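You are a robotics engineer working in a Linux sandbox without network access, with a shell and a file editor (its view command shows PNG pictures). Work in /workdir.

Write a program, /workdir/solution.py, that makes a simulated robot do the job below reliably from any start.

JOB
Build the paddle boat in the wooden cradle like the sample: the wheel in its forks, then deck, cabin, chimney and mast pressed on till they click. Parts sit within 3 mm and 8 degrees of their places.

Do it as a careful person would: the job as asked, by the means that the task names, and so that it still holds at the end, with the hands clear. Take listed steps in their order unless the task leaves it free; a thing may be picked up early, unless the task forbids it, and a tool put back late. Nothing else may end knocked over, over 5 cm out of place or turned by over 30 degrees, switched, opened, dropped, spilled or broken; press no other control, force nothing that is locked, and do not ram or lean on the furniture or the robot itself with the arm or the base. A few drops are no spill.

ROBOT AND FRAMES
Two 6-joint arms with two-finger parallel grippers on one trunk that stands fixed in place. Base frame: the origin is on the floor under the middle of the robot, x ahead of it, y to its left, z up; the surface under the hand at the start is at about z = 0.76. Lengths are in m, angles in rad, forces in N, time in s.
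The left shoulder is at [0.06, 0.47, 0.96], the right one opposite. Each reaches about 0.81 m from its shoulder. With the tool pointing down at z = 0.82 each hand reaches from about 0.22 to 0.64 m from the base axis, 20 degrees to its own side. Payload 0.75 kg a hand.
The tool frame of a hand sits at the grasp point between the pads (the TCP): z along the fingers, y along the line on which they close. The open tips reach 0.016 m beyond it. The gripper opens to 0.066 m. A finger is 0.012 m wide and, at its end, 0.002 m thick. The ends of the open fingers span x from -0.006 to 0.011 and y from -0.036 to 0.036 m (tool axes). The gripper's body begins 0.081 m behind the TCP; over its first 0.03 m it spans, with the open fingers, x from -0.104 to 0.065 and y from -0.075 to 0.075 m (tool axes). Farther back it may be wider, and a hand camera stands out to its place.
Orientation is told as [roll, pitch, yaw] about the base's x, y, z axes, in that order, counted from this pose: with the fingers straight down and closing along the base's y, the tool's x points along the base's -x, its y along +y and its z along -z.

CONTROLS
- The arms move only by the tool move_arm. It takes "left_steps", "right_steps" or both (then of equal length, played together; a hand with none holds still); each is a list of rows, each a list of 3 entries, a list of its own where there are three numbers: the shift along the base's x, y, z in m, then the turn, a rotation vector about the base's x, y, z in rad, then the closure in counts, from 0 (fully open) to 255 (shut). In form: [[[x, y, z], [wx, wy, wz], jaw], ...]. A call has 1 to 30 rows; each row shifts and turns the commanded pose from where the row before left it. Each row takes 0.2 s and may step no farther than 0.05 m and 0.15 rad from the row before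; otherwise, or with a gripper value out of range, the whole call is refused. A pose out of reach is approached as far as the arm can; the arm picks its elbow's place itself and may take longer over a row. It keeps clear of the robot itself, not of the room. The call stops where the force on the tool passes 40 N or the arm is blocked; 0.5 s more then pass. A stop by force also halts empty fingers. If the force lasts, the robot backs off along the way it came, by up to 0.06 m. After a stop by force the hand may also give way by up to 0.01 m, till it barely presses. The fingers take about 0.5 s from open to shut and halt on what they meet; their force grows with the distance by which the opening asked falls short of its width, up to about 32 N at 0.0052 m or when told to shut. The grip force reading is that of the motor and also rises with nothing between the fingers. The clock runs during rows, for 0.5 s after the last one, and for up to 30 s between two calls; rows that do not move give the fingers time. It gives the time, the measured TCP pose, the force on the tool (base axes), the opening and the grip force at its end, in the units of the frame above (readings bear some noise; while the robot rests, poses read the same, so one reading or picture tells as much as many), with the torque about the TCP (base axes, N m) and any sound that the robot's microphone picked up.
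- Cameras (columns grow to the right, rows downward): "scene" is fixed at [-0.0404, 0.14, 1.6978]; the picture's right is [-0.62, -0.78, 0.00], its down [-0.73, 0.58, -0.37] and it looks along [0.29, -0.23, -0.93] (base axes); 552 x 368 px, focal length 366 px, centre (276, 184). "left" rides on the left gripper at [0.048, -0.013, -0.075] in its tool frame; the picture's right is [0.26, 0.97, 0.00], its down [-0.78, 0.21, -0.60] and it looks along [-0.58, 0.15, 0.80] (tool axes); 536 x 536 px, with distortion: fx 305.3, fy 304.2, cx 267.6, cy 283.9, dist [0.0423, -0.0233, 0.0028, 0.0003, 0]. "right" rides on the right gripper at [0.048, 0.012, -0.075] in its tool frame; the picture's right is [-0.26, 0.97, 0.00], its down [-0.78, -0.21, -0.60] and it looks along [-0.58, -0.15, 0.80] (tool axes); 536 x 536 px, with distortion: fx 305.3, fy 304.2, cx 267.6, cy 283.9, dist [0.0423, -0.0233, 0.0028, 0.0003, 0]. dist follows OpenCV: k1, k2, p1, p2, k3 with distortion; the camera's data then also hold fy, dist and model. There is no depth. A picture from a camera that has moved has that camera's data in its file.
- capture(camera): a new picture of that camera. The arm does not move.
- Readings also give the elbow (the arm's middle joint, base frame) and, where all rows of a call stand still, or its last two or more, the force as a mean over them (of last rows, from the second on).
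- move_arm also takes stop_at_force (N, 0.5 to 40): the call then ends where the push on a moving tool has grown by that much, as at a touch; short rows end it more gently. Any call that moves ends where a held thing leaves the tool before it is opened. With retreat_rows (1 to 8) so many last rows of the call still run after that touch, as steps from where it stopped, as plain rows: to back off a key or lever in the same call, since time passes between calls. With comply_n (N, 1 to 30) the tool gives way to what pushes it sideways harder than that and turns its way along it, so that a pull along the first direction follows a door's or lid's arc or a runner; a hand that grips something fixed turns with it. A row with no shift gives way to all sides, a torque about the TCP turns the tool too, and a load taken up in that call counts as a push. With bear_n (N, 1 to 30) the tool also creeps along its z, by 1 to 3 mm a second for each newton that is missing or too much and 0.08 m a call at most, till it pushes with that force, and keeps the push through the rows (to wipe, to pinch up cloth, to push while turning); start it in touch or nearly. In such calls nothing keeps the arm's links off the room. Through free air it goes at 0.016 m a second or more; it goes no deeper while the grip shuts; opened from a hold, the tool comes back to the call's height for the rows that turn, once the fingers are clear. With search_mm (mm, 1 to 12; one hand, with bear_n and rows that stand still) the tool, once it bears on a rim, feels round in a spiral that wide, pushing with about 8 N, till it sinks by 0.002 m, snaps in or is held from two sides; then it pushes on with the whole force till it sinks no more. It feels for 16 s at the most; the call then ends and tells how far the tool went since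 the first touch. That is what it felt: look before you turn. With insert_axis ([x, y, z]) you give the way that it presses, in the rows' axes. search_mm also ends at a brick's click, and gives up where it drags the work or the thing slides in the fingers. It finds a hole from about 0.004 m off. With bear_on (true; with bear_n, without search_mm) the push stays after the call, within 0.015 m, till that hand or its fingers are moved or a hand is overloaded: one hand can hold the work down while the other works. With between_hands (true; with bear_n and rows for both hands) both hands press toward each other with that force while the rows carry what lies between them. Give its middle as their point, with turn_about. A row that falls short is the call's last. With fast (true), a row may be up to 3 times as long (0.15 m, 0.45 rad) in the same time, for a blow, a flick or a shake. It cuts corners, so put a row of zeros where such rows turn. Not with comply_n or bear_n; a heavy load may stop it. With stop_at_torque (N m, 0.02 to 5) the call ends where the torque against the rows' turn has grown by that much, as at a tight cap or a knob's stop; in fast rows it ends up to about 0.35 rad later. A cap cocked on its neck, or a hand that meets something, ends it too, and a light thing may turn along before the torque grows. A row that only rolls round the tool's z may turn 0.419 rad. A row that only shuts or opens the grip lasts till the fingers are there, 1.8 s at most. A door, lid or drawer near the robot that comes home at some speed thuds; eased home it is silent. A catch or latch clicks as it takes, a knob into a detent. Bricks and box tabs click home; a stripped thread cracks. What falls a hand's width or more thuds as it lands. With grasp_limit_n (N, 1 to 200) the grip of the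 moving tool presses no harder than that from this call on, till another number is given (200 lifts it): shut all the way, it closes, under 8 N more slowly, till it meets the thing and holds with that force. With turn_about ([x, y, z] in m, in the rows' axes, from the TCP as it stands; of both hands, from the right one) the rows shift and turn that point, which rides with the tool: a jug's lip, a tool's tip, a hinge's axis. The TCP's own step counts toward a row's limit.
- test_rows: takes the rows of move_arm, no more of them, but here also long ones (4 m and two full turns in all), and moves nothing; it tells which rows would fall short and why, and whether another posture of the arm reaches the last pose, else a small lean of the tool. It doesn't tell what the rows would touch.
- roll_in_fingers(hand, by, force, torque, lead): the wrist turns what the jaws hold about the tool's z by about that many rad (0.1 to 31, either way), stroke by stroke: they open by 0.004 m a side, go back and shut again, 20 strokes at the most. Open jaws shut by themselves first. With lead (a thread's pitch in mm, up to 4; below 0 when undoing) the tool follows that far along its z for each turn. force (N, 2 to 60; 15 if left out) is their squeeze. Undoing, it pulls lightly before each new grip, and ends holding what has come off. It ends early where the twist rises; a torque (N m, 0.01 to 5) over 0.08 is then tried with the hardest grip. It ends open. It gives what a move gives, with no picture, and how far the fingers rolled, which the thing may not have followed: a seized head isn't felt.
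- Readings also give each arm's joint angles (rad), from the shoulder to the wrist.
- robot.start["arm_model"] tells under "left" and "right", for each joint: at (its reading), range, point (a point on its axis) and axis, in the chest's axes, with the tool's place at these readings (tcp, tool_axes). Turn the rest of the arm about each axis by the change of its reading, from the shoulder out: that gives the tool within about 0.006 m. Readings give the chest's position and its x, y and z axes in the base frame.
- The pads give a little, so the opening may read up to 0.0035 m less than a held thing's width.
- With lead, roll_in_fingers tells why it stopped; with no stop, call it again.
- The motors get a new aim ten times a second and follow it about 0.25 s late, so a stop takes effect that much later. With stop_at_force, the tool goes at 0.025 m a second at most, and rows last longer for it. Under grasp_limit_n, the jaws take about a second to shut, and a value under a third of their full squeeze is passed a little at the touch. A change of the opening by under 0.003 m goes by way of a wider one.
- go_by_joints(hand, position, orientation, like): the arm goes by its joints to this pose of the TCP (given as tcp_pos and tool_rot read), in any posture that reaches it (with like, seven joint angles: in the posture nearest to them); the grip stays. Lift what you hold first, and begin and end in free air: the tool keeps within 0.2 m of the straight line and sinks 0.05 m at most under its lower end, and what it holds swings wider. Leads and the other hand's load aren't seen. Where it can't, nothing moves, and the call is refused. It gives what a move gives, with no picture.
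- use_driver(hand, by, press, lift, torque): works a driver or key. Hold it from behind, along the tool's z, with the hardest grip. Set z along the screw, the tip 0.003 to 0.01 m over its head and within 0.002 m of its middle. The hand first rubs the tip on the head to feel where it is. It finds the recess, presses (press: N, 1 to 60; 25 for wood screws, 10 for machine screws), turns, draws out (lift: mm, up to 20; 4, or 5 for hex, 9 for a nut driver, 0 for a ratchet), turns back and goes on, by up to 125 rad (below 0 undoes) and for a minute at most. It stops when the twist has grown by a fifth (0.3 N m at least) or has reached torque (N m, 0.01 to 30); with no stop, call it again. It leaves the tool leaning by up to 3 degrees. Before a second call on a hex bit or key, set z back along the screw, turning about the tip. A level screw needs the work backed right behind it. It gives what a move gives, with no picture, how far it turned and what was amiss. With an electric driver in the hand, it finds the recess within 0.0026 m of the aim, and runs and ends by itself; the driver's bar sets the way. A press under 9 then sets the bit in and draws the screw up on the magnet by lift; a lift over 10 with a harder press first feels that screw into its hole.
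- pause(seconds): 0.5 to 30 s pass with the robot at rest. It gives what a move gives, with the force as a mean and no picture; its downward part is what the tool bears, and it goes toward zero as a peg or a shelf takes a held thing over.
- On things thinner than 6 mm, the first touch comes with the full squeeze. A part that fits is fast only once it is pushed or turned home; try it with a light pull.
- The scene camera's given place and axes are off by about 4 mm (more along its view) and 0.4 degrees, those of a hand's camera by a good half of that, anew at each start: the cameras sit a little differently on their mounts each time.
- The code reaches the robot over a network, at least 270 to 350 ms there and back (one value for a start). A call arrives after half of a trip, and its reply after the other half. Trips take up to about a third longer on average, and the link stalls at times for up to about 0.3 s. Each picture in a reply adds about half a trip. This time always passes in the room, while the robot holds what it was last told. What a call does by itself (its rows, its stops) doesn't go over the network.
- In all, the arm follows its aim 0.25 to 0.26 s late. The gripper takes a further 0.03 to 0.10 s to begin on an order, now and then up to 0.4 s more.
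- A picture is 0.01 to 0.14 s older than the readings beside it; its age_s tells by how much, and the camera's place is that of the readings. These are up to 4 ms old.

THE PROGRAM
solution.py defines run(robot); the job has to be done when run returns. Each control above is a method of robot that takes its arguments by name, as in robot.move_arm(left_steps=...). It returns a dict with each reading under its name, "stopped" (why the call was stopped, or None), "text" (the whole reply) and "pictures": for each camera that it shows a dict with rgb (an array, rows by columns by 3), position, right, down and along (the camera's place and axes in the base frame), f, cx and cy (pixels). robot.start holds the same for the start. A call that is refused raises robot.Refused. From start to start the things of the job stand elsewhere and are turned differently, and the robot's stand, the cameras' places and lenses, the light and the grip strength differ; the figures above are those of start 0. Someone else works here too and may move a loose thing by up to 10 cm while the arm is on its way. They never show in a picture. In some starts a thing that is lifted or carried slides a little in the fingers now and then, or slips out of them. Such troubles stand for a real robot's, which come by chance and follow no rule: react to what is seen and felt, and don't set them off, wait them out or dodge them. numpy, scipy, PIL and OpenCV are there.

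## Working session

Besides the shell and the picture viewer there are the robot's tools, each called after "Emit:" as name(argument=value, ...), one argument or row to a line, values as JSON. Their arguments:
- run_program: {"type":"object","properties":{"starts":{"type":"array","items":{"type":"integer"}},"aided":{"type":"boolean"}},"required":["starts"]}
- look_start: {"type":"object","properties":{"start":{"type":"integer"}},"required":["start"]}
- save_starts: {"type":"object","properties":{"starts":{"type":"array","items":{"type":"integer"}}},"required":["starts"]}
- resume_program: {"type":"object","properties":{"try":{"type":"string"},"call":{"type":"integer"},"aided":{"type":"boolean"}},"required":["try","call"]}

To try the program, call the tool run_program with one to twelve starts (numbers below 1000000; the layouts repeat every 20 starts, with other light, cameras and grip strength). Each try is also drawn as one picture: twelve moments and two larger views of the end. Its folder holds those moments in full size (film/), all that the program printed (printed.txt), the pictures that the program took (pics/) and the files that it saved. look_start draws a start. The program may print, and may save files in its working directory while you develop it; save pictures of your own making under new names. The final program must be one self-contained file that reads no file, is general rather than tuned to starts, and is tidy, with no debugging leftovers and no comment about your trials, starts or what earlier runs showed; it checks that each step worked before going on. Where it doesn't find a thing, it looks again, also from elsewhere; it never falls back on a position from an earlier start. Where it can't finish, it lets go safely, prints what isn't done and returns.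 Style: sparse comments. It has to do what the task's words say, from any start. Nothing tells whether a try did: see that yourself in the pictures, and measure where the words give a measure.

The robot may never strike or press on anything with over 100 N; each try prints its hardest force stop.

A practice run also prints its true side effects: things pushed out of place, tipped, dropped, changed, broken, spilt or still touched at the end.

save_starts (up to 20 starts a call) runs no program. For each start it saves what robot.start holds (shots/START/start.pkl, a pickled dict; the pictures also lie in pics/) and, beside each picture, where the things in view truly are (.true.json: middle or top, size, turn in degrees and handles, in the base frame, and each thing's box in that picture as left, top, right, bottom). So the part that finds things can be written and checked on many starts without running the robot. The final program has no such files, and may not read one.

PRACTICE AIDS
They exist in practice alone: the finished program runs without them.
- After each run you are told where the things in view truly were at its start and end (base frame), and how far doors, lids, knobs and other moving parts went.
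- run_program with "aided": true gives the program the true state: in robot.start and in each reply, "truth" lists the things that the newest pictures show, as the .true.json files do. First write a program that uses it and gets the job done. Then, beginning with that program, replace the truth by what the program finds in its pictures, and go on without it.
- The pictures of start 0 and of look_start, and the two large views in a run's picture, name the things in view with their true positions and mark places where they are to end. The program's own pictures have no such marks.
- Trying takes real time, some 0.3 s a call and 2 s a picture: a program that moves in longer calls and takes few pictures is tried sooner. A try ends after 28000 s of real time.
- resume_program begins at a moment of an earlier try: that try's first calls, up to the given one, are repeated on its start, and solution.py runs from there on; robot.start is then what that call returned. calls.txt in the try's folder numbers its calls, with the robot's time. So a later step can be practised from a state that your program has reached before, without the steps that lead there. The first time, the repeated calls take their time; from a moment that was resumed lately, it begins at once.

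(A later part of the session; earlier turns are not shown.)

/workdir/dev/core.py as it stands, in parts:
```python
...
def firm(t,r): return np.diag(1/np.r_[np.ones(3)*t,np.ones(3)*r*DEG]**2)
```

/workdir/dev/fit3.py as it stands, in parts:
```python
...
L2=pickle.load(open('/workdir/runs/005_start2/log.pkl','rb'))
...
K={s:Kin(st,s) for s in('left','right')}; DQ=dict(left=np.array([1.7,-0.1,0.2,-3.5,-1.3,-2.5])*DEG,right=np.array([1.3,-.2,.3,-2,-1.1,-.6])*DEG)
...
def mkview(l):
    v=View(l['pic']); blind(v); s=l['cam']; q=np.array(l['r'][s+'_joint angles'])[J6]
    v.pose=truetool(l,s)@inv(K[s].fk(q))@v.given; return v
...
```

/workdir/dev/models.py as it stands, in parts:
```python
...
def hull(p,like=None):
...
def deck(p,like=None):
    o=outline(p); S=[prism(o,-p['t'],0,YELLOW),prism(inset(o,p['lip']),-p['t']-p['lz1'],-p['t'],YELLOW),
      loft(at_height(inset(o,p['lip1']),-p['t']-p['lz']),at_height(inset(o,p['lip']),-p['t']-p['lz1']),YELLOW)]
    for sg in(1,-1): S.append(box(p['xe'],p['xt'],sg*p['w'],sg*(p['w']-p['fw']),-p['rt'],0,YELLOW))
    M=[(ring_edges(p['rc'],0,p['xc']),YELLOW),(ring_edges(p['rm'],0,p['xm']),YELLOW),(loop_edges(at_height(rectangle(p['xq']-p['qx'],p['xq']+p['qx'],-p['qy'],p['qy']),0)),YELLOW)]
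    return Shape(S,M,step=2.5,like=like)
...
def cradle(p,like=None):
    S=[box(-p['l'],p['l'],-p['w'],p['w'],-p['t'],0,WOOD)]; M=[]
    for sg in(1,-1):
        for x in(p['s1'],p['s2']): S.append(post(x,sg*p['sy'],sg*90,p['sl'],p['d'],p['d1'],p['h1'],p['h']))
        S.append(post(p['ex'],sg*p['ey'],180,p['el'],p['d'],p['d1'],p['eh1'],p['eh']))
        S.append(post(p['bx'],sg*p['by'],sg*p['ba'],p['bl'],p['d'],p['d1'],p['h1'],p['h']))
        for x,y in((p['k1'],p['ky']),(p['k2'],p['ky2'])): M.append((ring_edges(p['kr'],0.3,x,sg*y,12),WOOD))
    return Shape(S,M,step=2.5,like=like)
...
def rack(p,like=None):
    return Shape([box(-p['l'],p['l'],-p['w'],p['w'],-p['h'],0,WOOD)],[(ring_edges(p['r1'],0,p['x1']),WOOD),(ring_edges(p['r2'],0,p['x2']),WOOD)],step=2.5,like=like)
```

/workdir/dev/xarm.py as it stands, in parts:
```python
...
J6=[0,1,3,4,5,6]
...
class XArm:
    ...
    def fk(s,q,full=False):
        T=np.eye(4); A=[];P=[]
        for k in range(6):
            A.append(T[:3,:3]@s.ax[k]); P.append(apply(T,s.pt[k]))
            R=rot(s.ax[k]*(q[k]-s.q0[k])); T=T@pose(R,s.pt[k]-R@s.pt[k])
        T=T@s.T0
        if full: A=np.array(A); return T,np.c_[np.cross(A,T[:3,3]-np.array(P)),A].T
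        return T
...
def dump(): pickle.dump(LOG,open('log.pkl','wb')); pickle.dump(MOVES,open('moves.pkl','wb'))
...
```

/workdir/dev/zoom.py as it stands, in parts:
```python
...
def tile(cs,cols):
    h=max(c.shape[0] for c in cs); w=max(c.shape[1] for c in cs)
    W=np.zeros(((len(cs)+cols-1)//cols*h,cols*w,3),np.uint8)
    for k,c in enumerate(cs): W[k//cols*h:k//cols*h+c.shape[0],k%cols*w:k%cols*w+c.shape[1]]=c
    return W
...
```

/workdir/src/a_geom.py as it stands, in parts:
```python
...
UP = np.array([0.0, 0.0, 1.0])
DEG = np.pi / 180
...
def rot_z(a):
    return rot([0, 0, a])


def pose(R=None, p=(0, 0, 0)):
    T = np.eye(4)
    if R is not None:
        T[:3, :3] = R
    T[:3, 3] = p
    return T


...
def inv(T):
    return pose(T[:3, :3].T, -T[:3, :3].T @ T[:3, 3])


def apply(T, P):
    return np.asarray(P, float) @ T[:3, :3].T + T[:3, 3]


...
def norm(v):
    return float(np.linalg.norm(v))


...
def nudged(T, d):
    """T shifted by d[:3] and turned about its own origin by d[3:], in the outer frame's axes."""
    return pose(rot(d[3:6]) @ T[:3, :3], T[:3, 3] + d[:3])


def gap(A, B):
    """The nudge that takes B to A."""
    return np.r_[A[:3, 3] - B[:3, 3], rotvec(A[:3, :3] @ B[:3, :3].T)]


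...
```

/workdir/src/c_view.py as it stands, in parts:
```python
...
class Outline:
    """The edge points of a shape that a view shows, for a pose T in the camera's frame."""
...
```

View /workdir/pics/z.png

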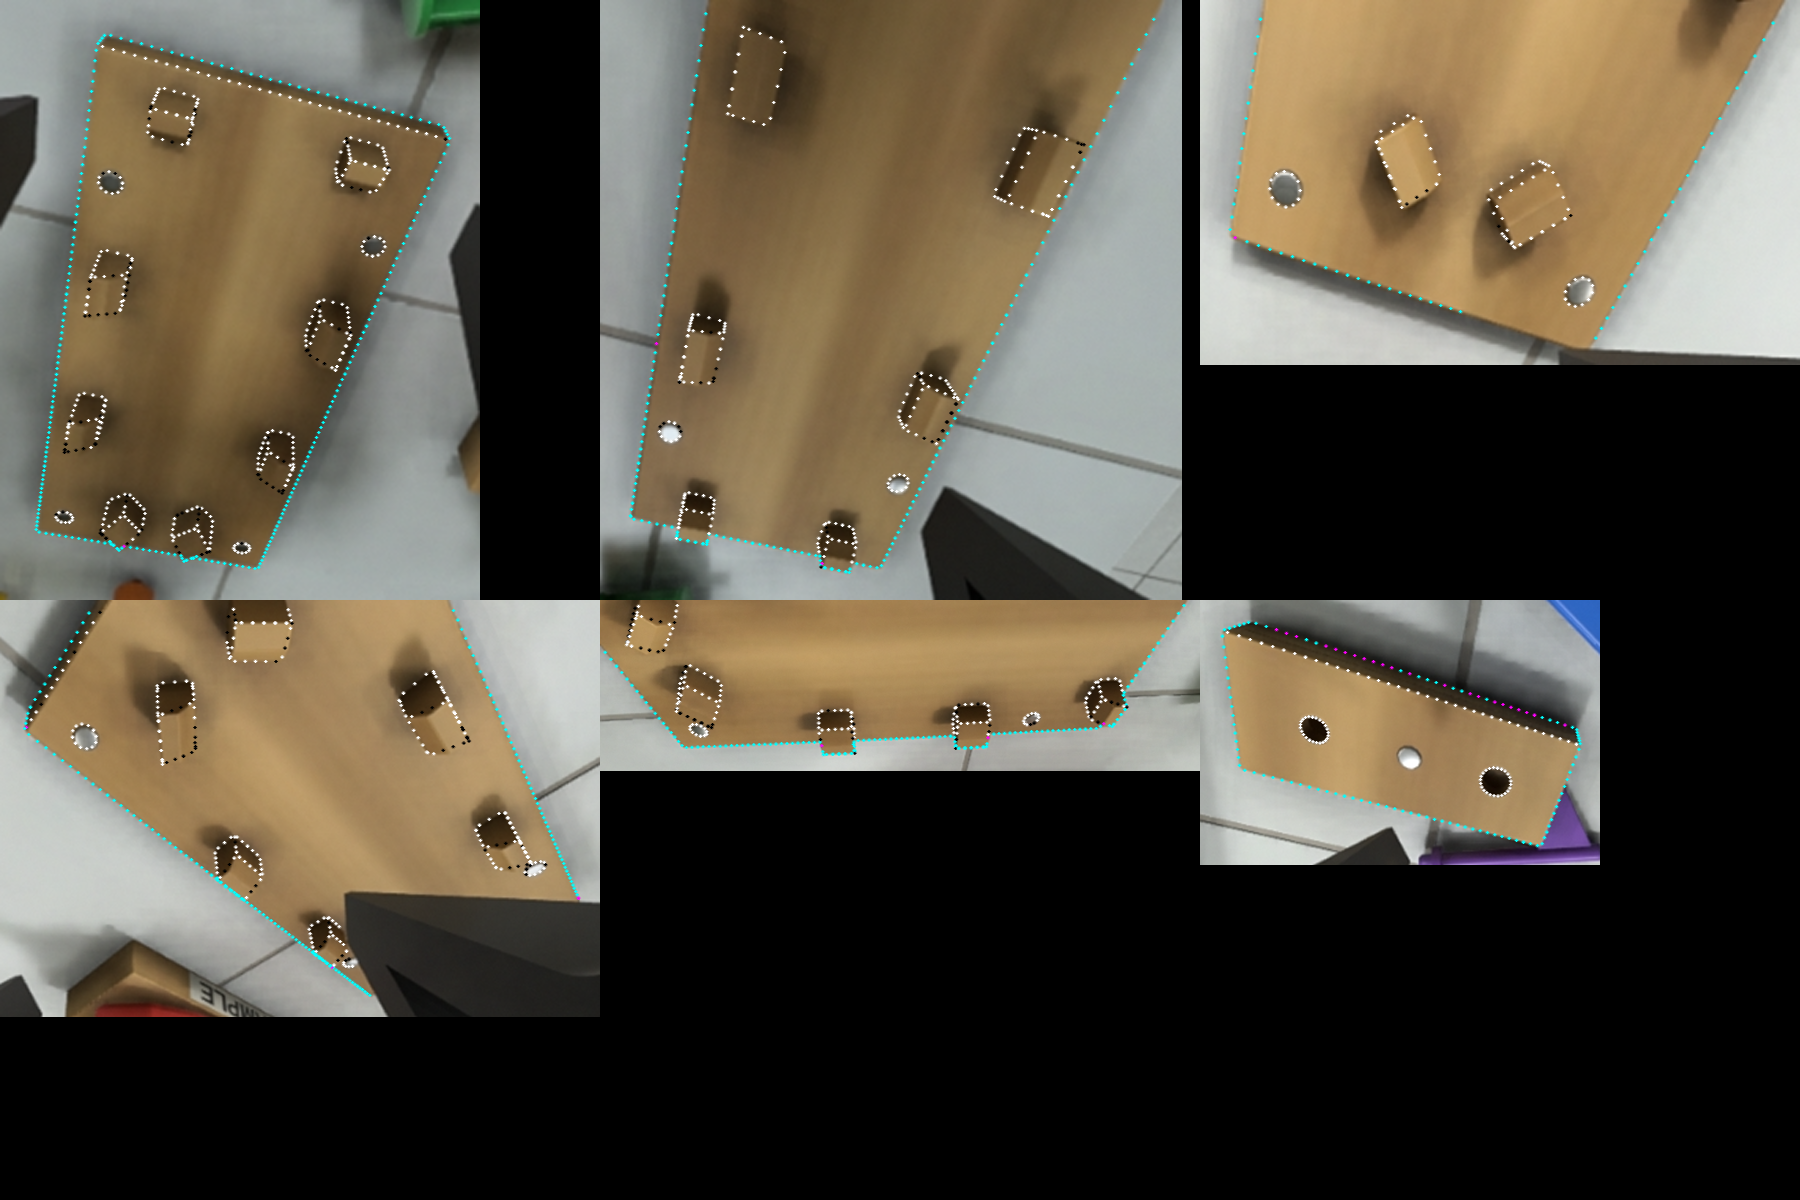

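```bash
cd /workdir/dev; cat > cal1.py <<'E'
from fit3 import *
P=pickle.load(open('parts.pkl','rb')); C=pickle.load(open('cradle.pkl','rb')); C['d1']=4.4
D={**P['deck'],'lip':3.0,'lz1':5.3}
shapes=dict(hull=hull(P['hull']),deck=deck(D),cradle=cradle(C),rack=rack({**RACK,'w':18.28,'h':13.84,'x1':-25.6,'x2':25.6,'r1':4.6}))
W0=dict(hull=pose(rot_z(-84*DEG),[360,297,760]),deck=pose(rot_z(-93*DEG),[340,-164,772.7]),cradle=pose(rot_z(-np.pi/2),[425,61,770]),rack=pose(None,[471,-173,774]))
obs=[]
for l in L+L2[:25]:
    v=mkview(l)
    for n,s in shapes.items():
        T=inv(v.pose)@W0[n]
        if T[2,3]<20 or norm(T[:3,3])>330: continue
        ln=Outline(v,s,T)
        if ln.rim.sum()<50: continue
        F=Fit(v,s,T,firm(4,1.5),(14,10,6,4,3,2,2))
        if F.share>0.7 and F.count>45 and norm(gap(F.T,T)[:3])<14:
            sd=l['cam']; obs.append(dict(side=sd,q=np.array(l['r'][sd+'_joint angles'])[J6],given=v.given,name=n,T=F.T,info=F.info,tag=l['tag'],f=np.array(l['r'][sd+'_force']),tq=np.array(l['r'][sd+'_ft_torque'])))
pickle.dump(obs,open('obs.pkl','wb')); print(len(obs))
E
python3 cal1.py; cat > cal2.py <<'E'
from fit3 import *
obs=pickle.load(open('obs.pkl','rb'))
W0=dict(hull=pose(rot_z(-84*DEG),[360,297,760]),deck=pose(rot_z(-93*DEG),[340,-164,772.7]),cradle=pose(rot_z(-np.pi/2),[425,61,770]),rack=pose(None,[471,-173,774]))
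names=list(W0)
for o in obs:
    k=K[o['side']]; T,A,Pt=k.fk(o['q'],True); o['X']=inv(T)@o['given']
    # gravity moments (per metre lever) of hand mass and forearm mass
    cm=apply(T,[0,0,-130]); 
    o['g']=np.array([np.cross(cm-Pt[j],-UP)@A[j] for j in range(6)])/1000
    o['g2']=np.array([np.cross((Pt[2]+Pt[4])/2-Pt[j],-UP)@A[j] if j<3 else 0 for j in range(6)])/1000
    Jv=np.cross(A,T[:3,3]-Pt)/1000; o['tau']=Jv@o['f']+A@o['tq']
    cov=np.linalg.inv(o['info']+np.eye(6)*1e-6)+np.diag(np.r_[np.ones(3)*0.3,np.ones(3)*0.12*DEG]**2)
    o['W']=np.linalg.cholesky(np.linalg.inv(cov)).T
for s in K: 
    Xs=[o['X'] for o in obs if o['side']==s]; Xm=nudged(Xs[0],np.mean([gap(x,Xs[0]) for x in Xs],0))
    for o in obs:
        if o['side']==s: o['Xm']=Xm
def model(x,o,use):
    b=0 if o['side']=='left' else 12; sg=np.array([1,1,1,1,1,1])
    q=o['q']+x[b:b+6]
    if 'g' in use: q=q+x[44:50]*o['g']
    if 'b' in use: q=q+x[50:56]*np.tanh(o['tau']/np.array([1,1,1,.1,.1,.03]))
    cam=K[o['side']].fk(q)@nudged(o['Xm'],x[b+6:b+12])
    j=24+5*names.index(o['name']); Wn=nudged(W0[o['name']],np.r_[x[j:j+3],0,0,x[j+3]])
    T=o['T'].copy(); T[:3,3]*=1+x[j+4]
    return gap(inv(cam)@Wn,T),gap(cam@T,Wn)
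pr=np.r_[np.tile(np.r_[np.ones(6)*.1,np.ones(3)*2.5,np.ones(3)*.005],2),.3,.3,.3,.005,.002,.3,.3,.3,.005,.002,10,10,.4,.02,.05,10,10,3,.02,.05,np.ones(6)*.1,np.ones(6)*.01]
for use in('','g','gb'):
    s=least_squares(lambda x:np.r_[np.concatenate([o['W']@model(x,o,use)[0] for o in obs]),x/pr],np.zeros(56),loss='soft_l1',x_scale=pr); x=s.x
    E=np.array([model(x,o,use)[1] for o in obs]); E[:,3:]/=DEG
    np.set_printoptions(precision=2)
    print(use,'cost',round(s.cost),'med err',1.48*np.median(abs(E),0))
    for b in(0,12): print('  dq',x[b:b+6]/DEG,'cam',x[b+6:b+9],x[b+9:b+12]/DEG)
    for i,n in enumerate(names): j=24+5*i; print('  ',n,W0[n][:3,3]+x[j:j+3],round(x[j+3]/DEG,2),round(x[j+4],4),end='')
    print('\n   g',x[44:50]/DEG,'b',x[50:56]/DEG)
M=pickle.load(open('/workdir/runs/005_start2/moves.pkl','rb'))
np.set_printoptions(precision=0,suppress=True)
for m in [m for m in M if m['side']=='left'][13:36]: print((m['qa']-M[14]['qa'])[0].round(3),(m['q']-m['qa'])*1000,np.round(m['r']['left_force']))
E
python3 cal2.py
```

```text
129
 cost 370 med err [0.49 0.39 0.67 0.26 0.36 0.12]
  dq [ 1.44  0.42 -0.42 -3.47 -0.87 -2.64] cam [ 3.25  0.27 -2.43] [-0.2   0.15 -0.  ]
  dq [ 0.77 -0.19  0.05 -1.88 -0.96 -1.22] cam [-1.45  0.68  1.3 ] [ 0.16 -0.02 -0.01]
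   hull [363.2  297.13 759.77] 0.1 -0.005   deck [ 343.2  -164.21  772.89] 0.12 -0.0038   cradle [427.77  61.9  769.97] -0.1 0.0192   rack [ 472.88 -175.78  774.49] -0.1 -0.0199
   g [0. 0. 0. 0. 0. 0.] b [0. 0. 0. 0. 0. 0.]
g cost 370 med err [0.49 0.39 0.66 0.27 0.34 0.12]
  dq [ 1.44  0.43 -0.44 -3.47 -0.88 -2.64] cam [ 3.24  0.26 -2.56] [-0.19  0.14 -0.  ]
  dq [ 0.77 -0.17  0.03 -1.87 -0.97 -1.22] cam [-1.45  0.69  1.13] [ 0.15 -0.02 -0.01]
   hull [363.14 297.13 759.84] 0.1 -0.0051   deck [ 343.14 -164.22  772.97] 0.12 -0.0038   cradle [427.7   61.9  770.02] -0.1 0.0191   rack [ 472.81 -175.76  774.57] -0.09 -0.0201
   g [ 0.   -0.02  0.13 -0.65 -1.02 -0.01] b [0. 0. 0. 0. 0. 0.]
gb cost 366 med err [0.45 0.4  0.61 0.26 0.36 0.12]
  dq [ 1.43  0.53 -0.5  -3.47 -0.88 -2.64] cam [ 3.25  0.25 -2.69] [-0.19  0.13 -0.  ]
  dq [ 0.76 -0.06 -0.04 -1.86 -0.97 -1.25] cam [-1.5   0.68  0.99] [ 0.14 -0.02 -0.01]
   hull [363.27 297.15 759.79] 0.11 -0.0048   deck [ 343.36 -164.16  772.96] 0.13 -0.0042   cradle [427.92  61.92 770.01] -0.09 0.0191   rack [ 472.99 -175.68  774.52] -0.09 -0.0205
   g [ 0.   -0.16  0.25 -0.82 -1.52 -0.01] b [ 0.02 -0.    0.02  0.01 -0.03  0.  ]
0.0 [-4. 34. -5.  2. 12.  2.] [ 14. -14.   0.]
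0.03 [-6.  3. -3. -2. 11. -9.] [ 5. -4.  1.]
0.02 [ 1. 13.  8.  6.  7. -2.] [ 7. -9.  1.]
0.012 [ 0. 21. 16.  6.  7. -1.] [ 2. -3. -3.]
0.006 [-1. 27. 15.  8.  8. -0.] [-2.  1. -6.]
0.0 [ 0. 33.  6.  5. 12.  1.] [ 3. -3. -3.]
-0.006 [-1. 33.  3.  8. 13.  1.] [ 5. -6. -3.]
-0.012 [ 1. 38.  2.  7. 12. -1.] [ 3. -3. -3.]
-0.02 [ 0. 40. -4.  4. 20. -0.] [ 1. -0. -5.]
-0.03 [ 2. 43. -8.  6. 19.  3.] [-2.  2. -6.]
-0.026 [ -4.  38. -12.   2.  13.  -1.] [ 9. -9. -1.]
-0.022 [ -8.  34. -11.   5.   9.  -5.] [ 13. -12.   2.]
-0.018 [-5. 30. -4.  1.  5. -4.] [ 11. -10.   1.]
-0.014 [-6. 24. -8. -2.  8. -6.] [ 11. -10.   1.]
-0.01 [-4. 20. -9. -0.  6. -7.] [ 8. -6.  1.]
-0.006 [ -1.  16. -11.  -3.  14.  -4.] [-1.  0. -1.]
-0.002 [ -5.  12. -11.  -0.  10.  -8.] [ 6. -6.  3.]
0.002 [ -4.   8. -14.   2.  12.  -8.] [ 3. -0.  3.]
0.006 [ -1.   4. -11.  -2.   9.  -5.] [ 2. -1.  3.]
0.01 [ -3.  -0. -10.   2.   7.  -4.] [ 3. -1.  3.]
0.014 [-6. -4. -1.  2.  6. -6.] [ 4. -2.  3.]
0.018 [-4. -6. -4. -0.  4. -7.] [ 2. -2.  3.]
-0.498 [12. 24. -1. -2. -1.  1.] [12. -4. -2.]
```

```bash
cd /workdir; ls; ls src dev runs; cat src/a_geom.py; cat src/b_parts.py
```

```text
dev
pics
runs
shots
solution.py
src
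start0
dev:
cal1.py
cal2.py
core.py
cradle.pkl
deck.pkl
err1.py
fit1.py
fit2.py
fit3.py
fit4.py
hull.pkl
kin.py
models.py
obs.pkl
ortho.py
parts.pkl
sheet.py
xarm.py
xlib.py
zoom.py

runs:
002_start1
003_start0
004_start2
005_start2

src:
a_geom.py
b_parts.py
c_view.py
"""Builds the paddle boat in its cradle. Lengths are in mm, poses are 4 x 4 matrices."""
import cv2
import numpy as np
from scipy.optimize import least_squares
from scipy.spatial import ConvexHull
from scipy.spatial.transform import Rotation

cv2.setNumThreads(1)
UP = np.array([0.0, 0.0, 1.0])
DEG = np.pi / 180


# ---------------------------------------------------------------- poses

def rot(v):
    return cv2.Rodrigues(np.asarray(v, float))[0]


def rotvec(R):
    return Rotation.from_matrix(R[:3, :3]).as_rotvec()


def rot_x(a):
    return rot([a, 0, 0])


def rot_y(a):
    return rot([0, a, 0])


def rot_z(a):
    return rot([0, 0, a])


def pose(R=None, p=(0, 0, 0)):
    T = np.eye(4)
    if R is not None:
        T[:3, :3] = R
    T[:3, 3] = p
    return T


def shift(x=0.0, y=0.0, z=0.0):
    return pose(None, (x, y, z))


def inv(T):
    return pose(T[:3, :3].T, -T[:3, :3].T @ T[:3, 3])


def apply(T, P):
    return np.asarray(P, float) @ T[:3, :3].T + T[:3, 3]


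def unit(v):
    v = np.asarray(v, float)
    return v / np.maximum(np.linalg.norm(v, axis=-1, keepdims=True), 1e-12)


def norm(v):
    return float(np.linalg.norm(v))


def wrap(a):
    return (a + np.pi) % (2 * np.pi) - np.pi


def heading(T):
    return float(np.arctan2(T[1, 0], T[0, 0]))


def angle_between(a, b):
    return float(np.arccos(np.clip(unit(a) @ unit(b), -1, 1)))


def turn_onto(a, b):
    """The least rotation that takes direction a to direction b."""
    axis = np.cross(a, b)
    if norm(axis) < 1e-9:
        axis = np.cross(a, [0.3, 0.5, 0.8])
    return rot(unit(axis) * angle_between(a, b))


def nudged(T, d):
    """T shifted by d[:3] and turned about its own origin by d[3:], in the outer frame's axes."""
    return pose(rot(d[3:6]) @ T[:3, :3], T[:3, 3] + d[:3])


def gap(A, B):
    """The nudge that takes B to A."""
    return np.r_[A[:3, 3] - B[:3, 3], rotvec(A[:3, :3] @ B[:3, :3].T)]


# ---------------------------------------------------------------- shapes

class Solid:
    """A convex piece of a part, with its sharp edges."""

    def __init__(self, corners, colour, edges=None):
        self.corners = np.asarray(corners, float)
        self.colour = colour
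        self.cone = None
        eq = ConvexHull(self.corners).equations
        self.planes = eq[np.unique(np.round(eq, 4) + 0.0, axis=0, return_index=True)[1]]
        self.edges = np.zeros((0, 2, 3)) if edges is None else np.asarray(edges, float)

    def moved(self, T):
        out = Solid(apply(T, self.corners), self.colour, apply(T, self.edges))
        if self.cone:
            out.cone = (T @ self.cone[0],) + self.cone[1:]
        return out


def loop_edges(ring):
    return np.stack([ring, np.roll(ring, -1, 0)], 1)


def loft(lower, upper, colour):
    lower, upper = np.asarray(lower, float), np.asarray(upper, float)
    edges = np.concatenate([loop_edges(lower), loop_edges(upper), np.stack([lower, upper], 1)])
    return Solid(np.r_[lower, upper], colour, edges)


def at_height(outline, z):
    return np.c_[np.asarray(outline, float), np.full(len(outline), float(z))]


def prism(outline, z0, z1, colour):
    return loft(at_height(outline, z0), at_height(outline, z1), colour)


def rectangle(x0, x1, y0, y1):
    return np.array([[x0, y0], [x1, y0], [x1, y1], [x0, y1]], float)


def box(x0, x1, y0, y1, z0, z1, colour):
    return prism(rectangle(x0, x1, y0, y1), z0, z1, colour)


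def circle(r, x=0.0, y=0.0, n=24):
    a = np.arange(n) * 2 * np.pi / n
    return np.c_[x + r * np.cos(a), y + r * np.sin(a)]


def ring_edges(r, z, x=0.0, y=0.0, n=24):
    return loop_edges(at_height(circle(r / np.cos(np.pi / n), x, y, n), z))


def cylinder(r, z0, z1, colour, r1=None):
    r1 = r if r1 is None else r1
    n = 32 if r > 12 else 20
    corners = np.r_[at_height(circle(r, n=16), z0), at_height(circle(r1, n=16), z1)]
    out = Solid(corners, colour, np.r_[ring_edges(r, z0, n=n), ring_edges(r1, z1, n=n)])
    out.cone = (np.eye(4), r, z0, r1, z1)
    return out


class Shape:
    """A union of convex solids with marks (flat edges on its faces), sampled along its edges."""

    def __init__(self, solids, marks=(), step=2.0, like=None):
        self.solids, self.marks, self.step = list(solids), list(marks), step
        most = max(len(s.planes) for s in self.solids)
        self.planes = np.array([np.r_[s.planes, np.repeat(s.planes[:1], most - len(s.planes), 0)]
                                for s in self.solids], np.float32)
        self.corners = np.concatenate([s.corners for s in self.solids])
        self.middle = (self.corners.min(0) + self.corners.max(0)) / 2
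        groups = [(s.edges, s.colour) for s in self.solids] + self.marks
        edges = np.concatenate([e for e, _ in groups])
        length = np.linalg.norm(edges[:, 1] - edges[:, 0], axis=1)
        self.counts = like.counts if like else np.maximum(1, np.round(length / step)).astype(int)
        index = np.repeat(np.arange(len(edges)), self.counts)
        share = np.concatenate([(np.arange(c) + 0.5) / c for c in self.counts])[:, None]
        points = edges[index, 0] * (1 - share) + edges[index, 1] * share
        along = unit(edges[index, 1] - edges[index, 0])
        colour = np.concatenate([[c] * len(e) for e, c in groups])[index]
        flat = index >= sum(len(s.edges) for s in self.solids)
        self.keep = like.keep if like else flat | self.is_sharp(points, along)
        self.points, self.along = points[self.keep], along[self.keep]
        self.colour, self.flat = colour[self.keep], flat[self.keep]
        self.cones = [s for s in self.solids if s.cone]
        self.cone_counts = like.cone_counts if like else [
            max(1, int(abs(s.cone[4] - s.cone[2]) / step * 1.3)) for s in self.cones]

    def depth(self, P):
        """About how far each point lies outside the shape; below zero within it."""
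        P = np.asarray(P, np.float32)
        return ((self.planes[..., :3] @ P.T) + self.planes[..., 3:]).max(1).min(0)

    def is_sharp(self, points, along):
        a = unit(np.cross(along, [0.31, 0.53, 0.79]))
        b = np.cross(along, a)
        turns = (np.arange(24) + 0.37) * np.pi / 12
        filled = np.mean([self.depth(points + 0.6 * (np.cos(t) * a + np.sin(t) * b)) < 0.02 for t in turns], 0)
        return (filled < 0.44) | ((filled > 0.6) & (filled < 0.9))

    def samples(self, eye):
        """Points on the edges and on the round pieces' outlines as seen from eye."""
        points, along, colour = [self.points], [self.along], [self.colour]
        for s, n in zip(self.cones, self.cone_counts):
            T, r0, z0, r1, z1 = s.cone
            e = apply(inv(T), eye)
            share = (np.arange(n) + 0.5) / n
            reach = (r0 + (r1 - r0) * (e[2] - z0) / (z1 - z0)) / max(np.hypot(e[0], e[1]), 1e-6)
            for side in (-1, 1):
                a = np.arctan2(e[1], e[0]) + side * np.arccos(np.clip(reach, -1, 1))
                d = np.array([np.cos(a), np.sin(a), 0])
                p0, p1 = apply(T, d * r0 + UP * z0), apply(T, d * r1 + UP * z1)
                points.append(p0 + share[:, None] * (p1 - p0))
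                along.append(np.tile(unit(p1 - p0), (n, 1)))
                colour.append(np.full(n, s.colour))
        return np.concatenate(points), np.concatenate(along), np.concatenate(colour)

    def first_hit(self, eye, targets, shrink=0.0):
        """For rays from eye: the share of the way to each target at which the shape is met, and its solid."""
        d = (targets - eye).astype(np.float32)
        start = (self.planes[..., :3] @ eye.astype(np.float32) + self.planes[..., 3] + shrink)[..., None]
        rate = self.planes[..., :3] @ d.T
        rate[np.abs(rate) < 1e-6] = 1e-6
        t = -start / rate
        enter = np.where(rate < 0, t, 0).max(1)
        leave = np.where(rate > 0, t, 1e6).min(1)
        enter[enter >= leave] = np.inf
        return enter.min(0), enter.argmin(0)

    def moved(self, T):
        return [s.moved(T) for s in self.solids], [(apply(T, e), c) for e, c in self.marks]


def joined(items, step=2.0):
    """One shape of several, each given with its pose."""
    solids, marks = [], []
    for shape, T in items:
        s, m = shape.moved(T)
        solids += s
        marks += m
    return Shape(solids, marks, step)


# ---------------------------------------------------------------- the parts

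RED, GREEN, YELLOW, BLUE, ORANGE, PURPLE, WOOD, BLACK = range(8)
# hue, its spread below and above, least saturation
HUES = {RED: (0, 22, 11, 0.25), GREEN: (135, 35, 28, 0.3), YELLOW: (51, 9, 16, 0.42), BLUE: (218, 17, 20, 0.35),
        ORANGE: (20, 10, 7, 0.45), PURPLE: (272, 25, 28, 0.2), WOOD: (34, 9, 9, 0.28)}
```

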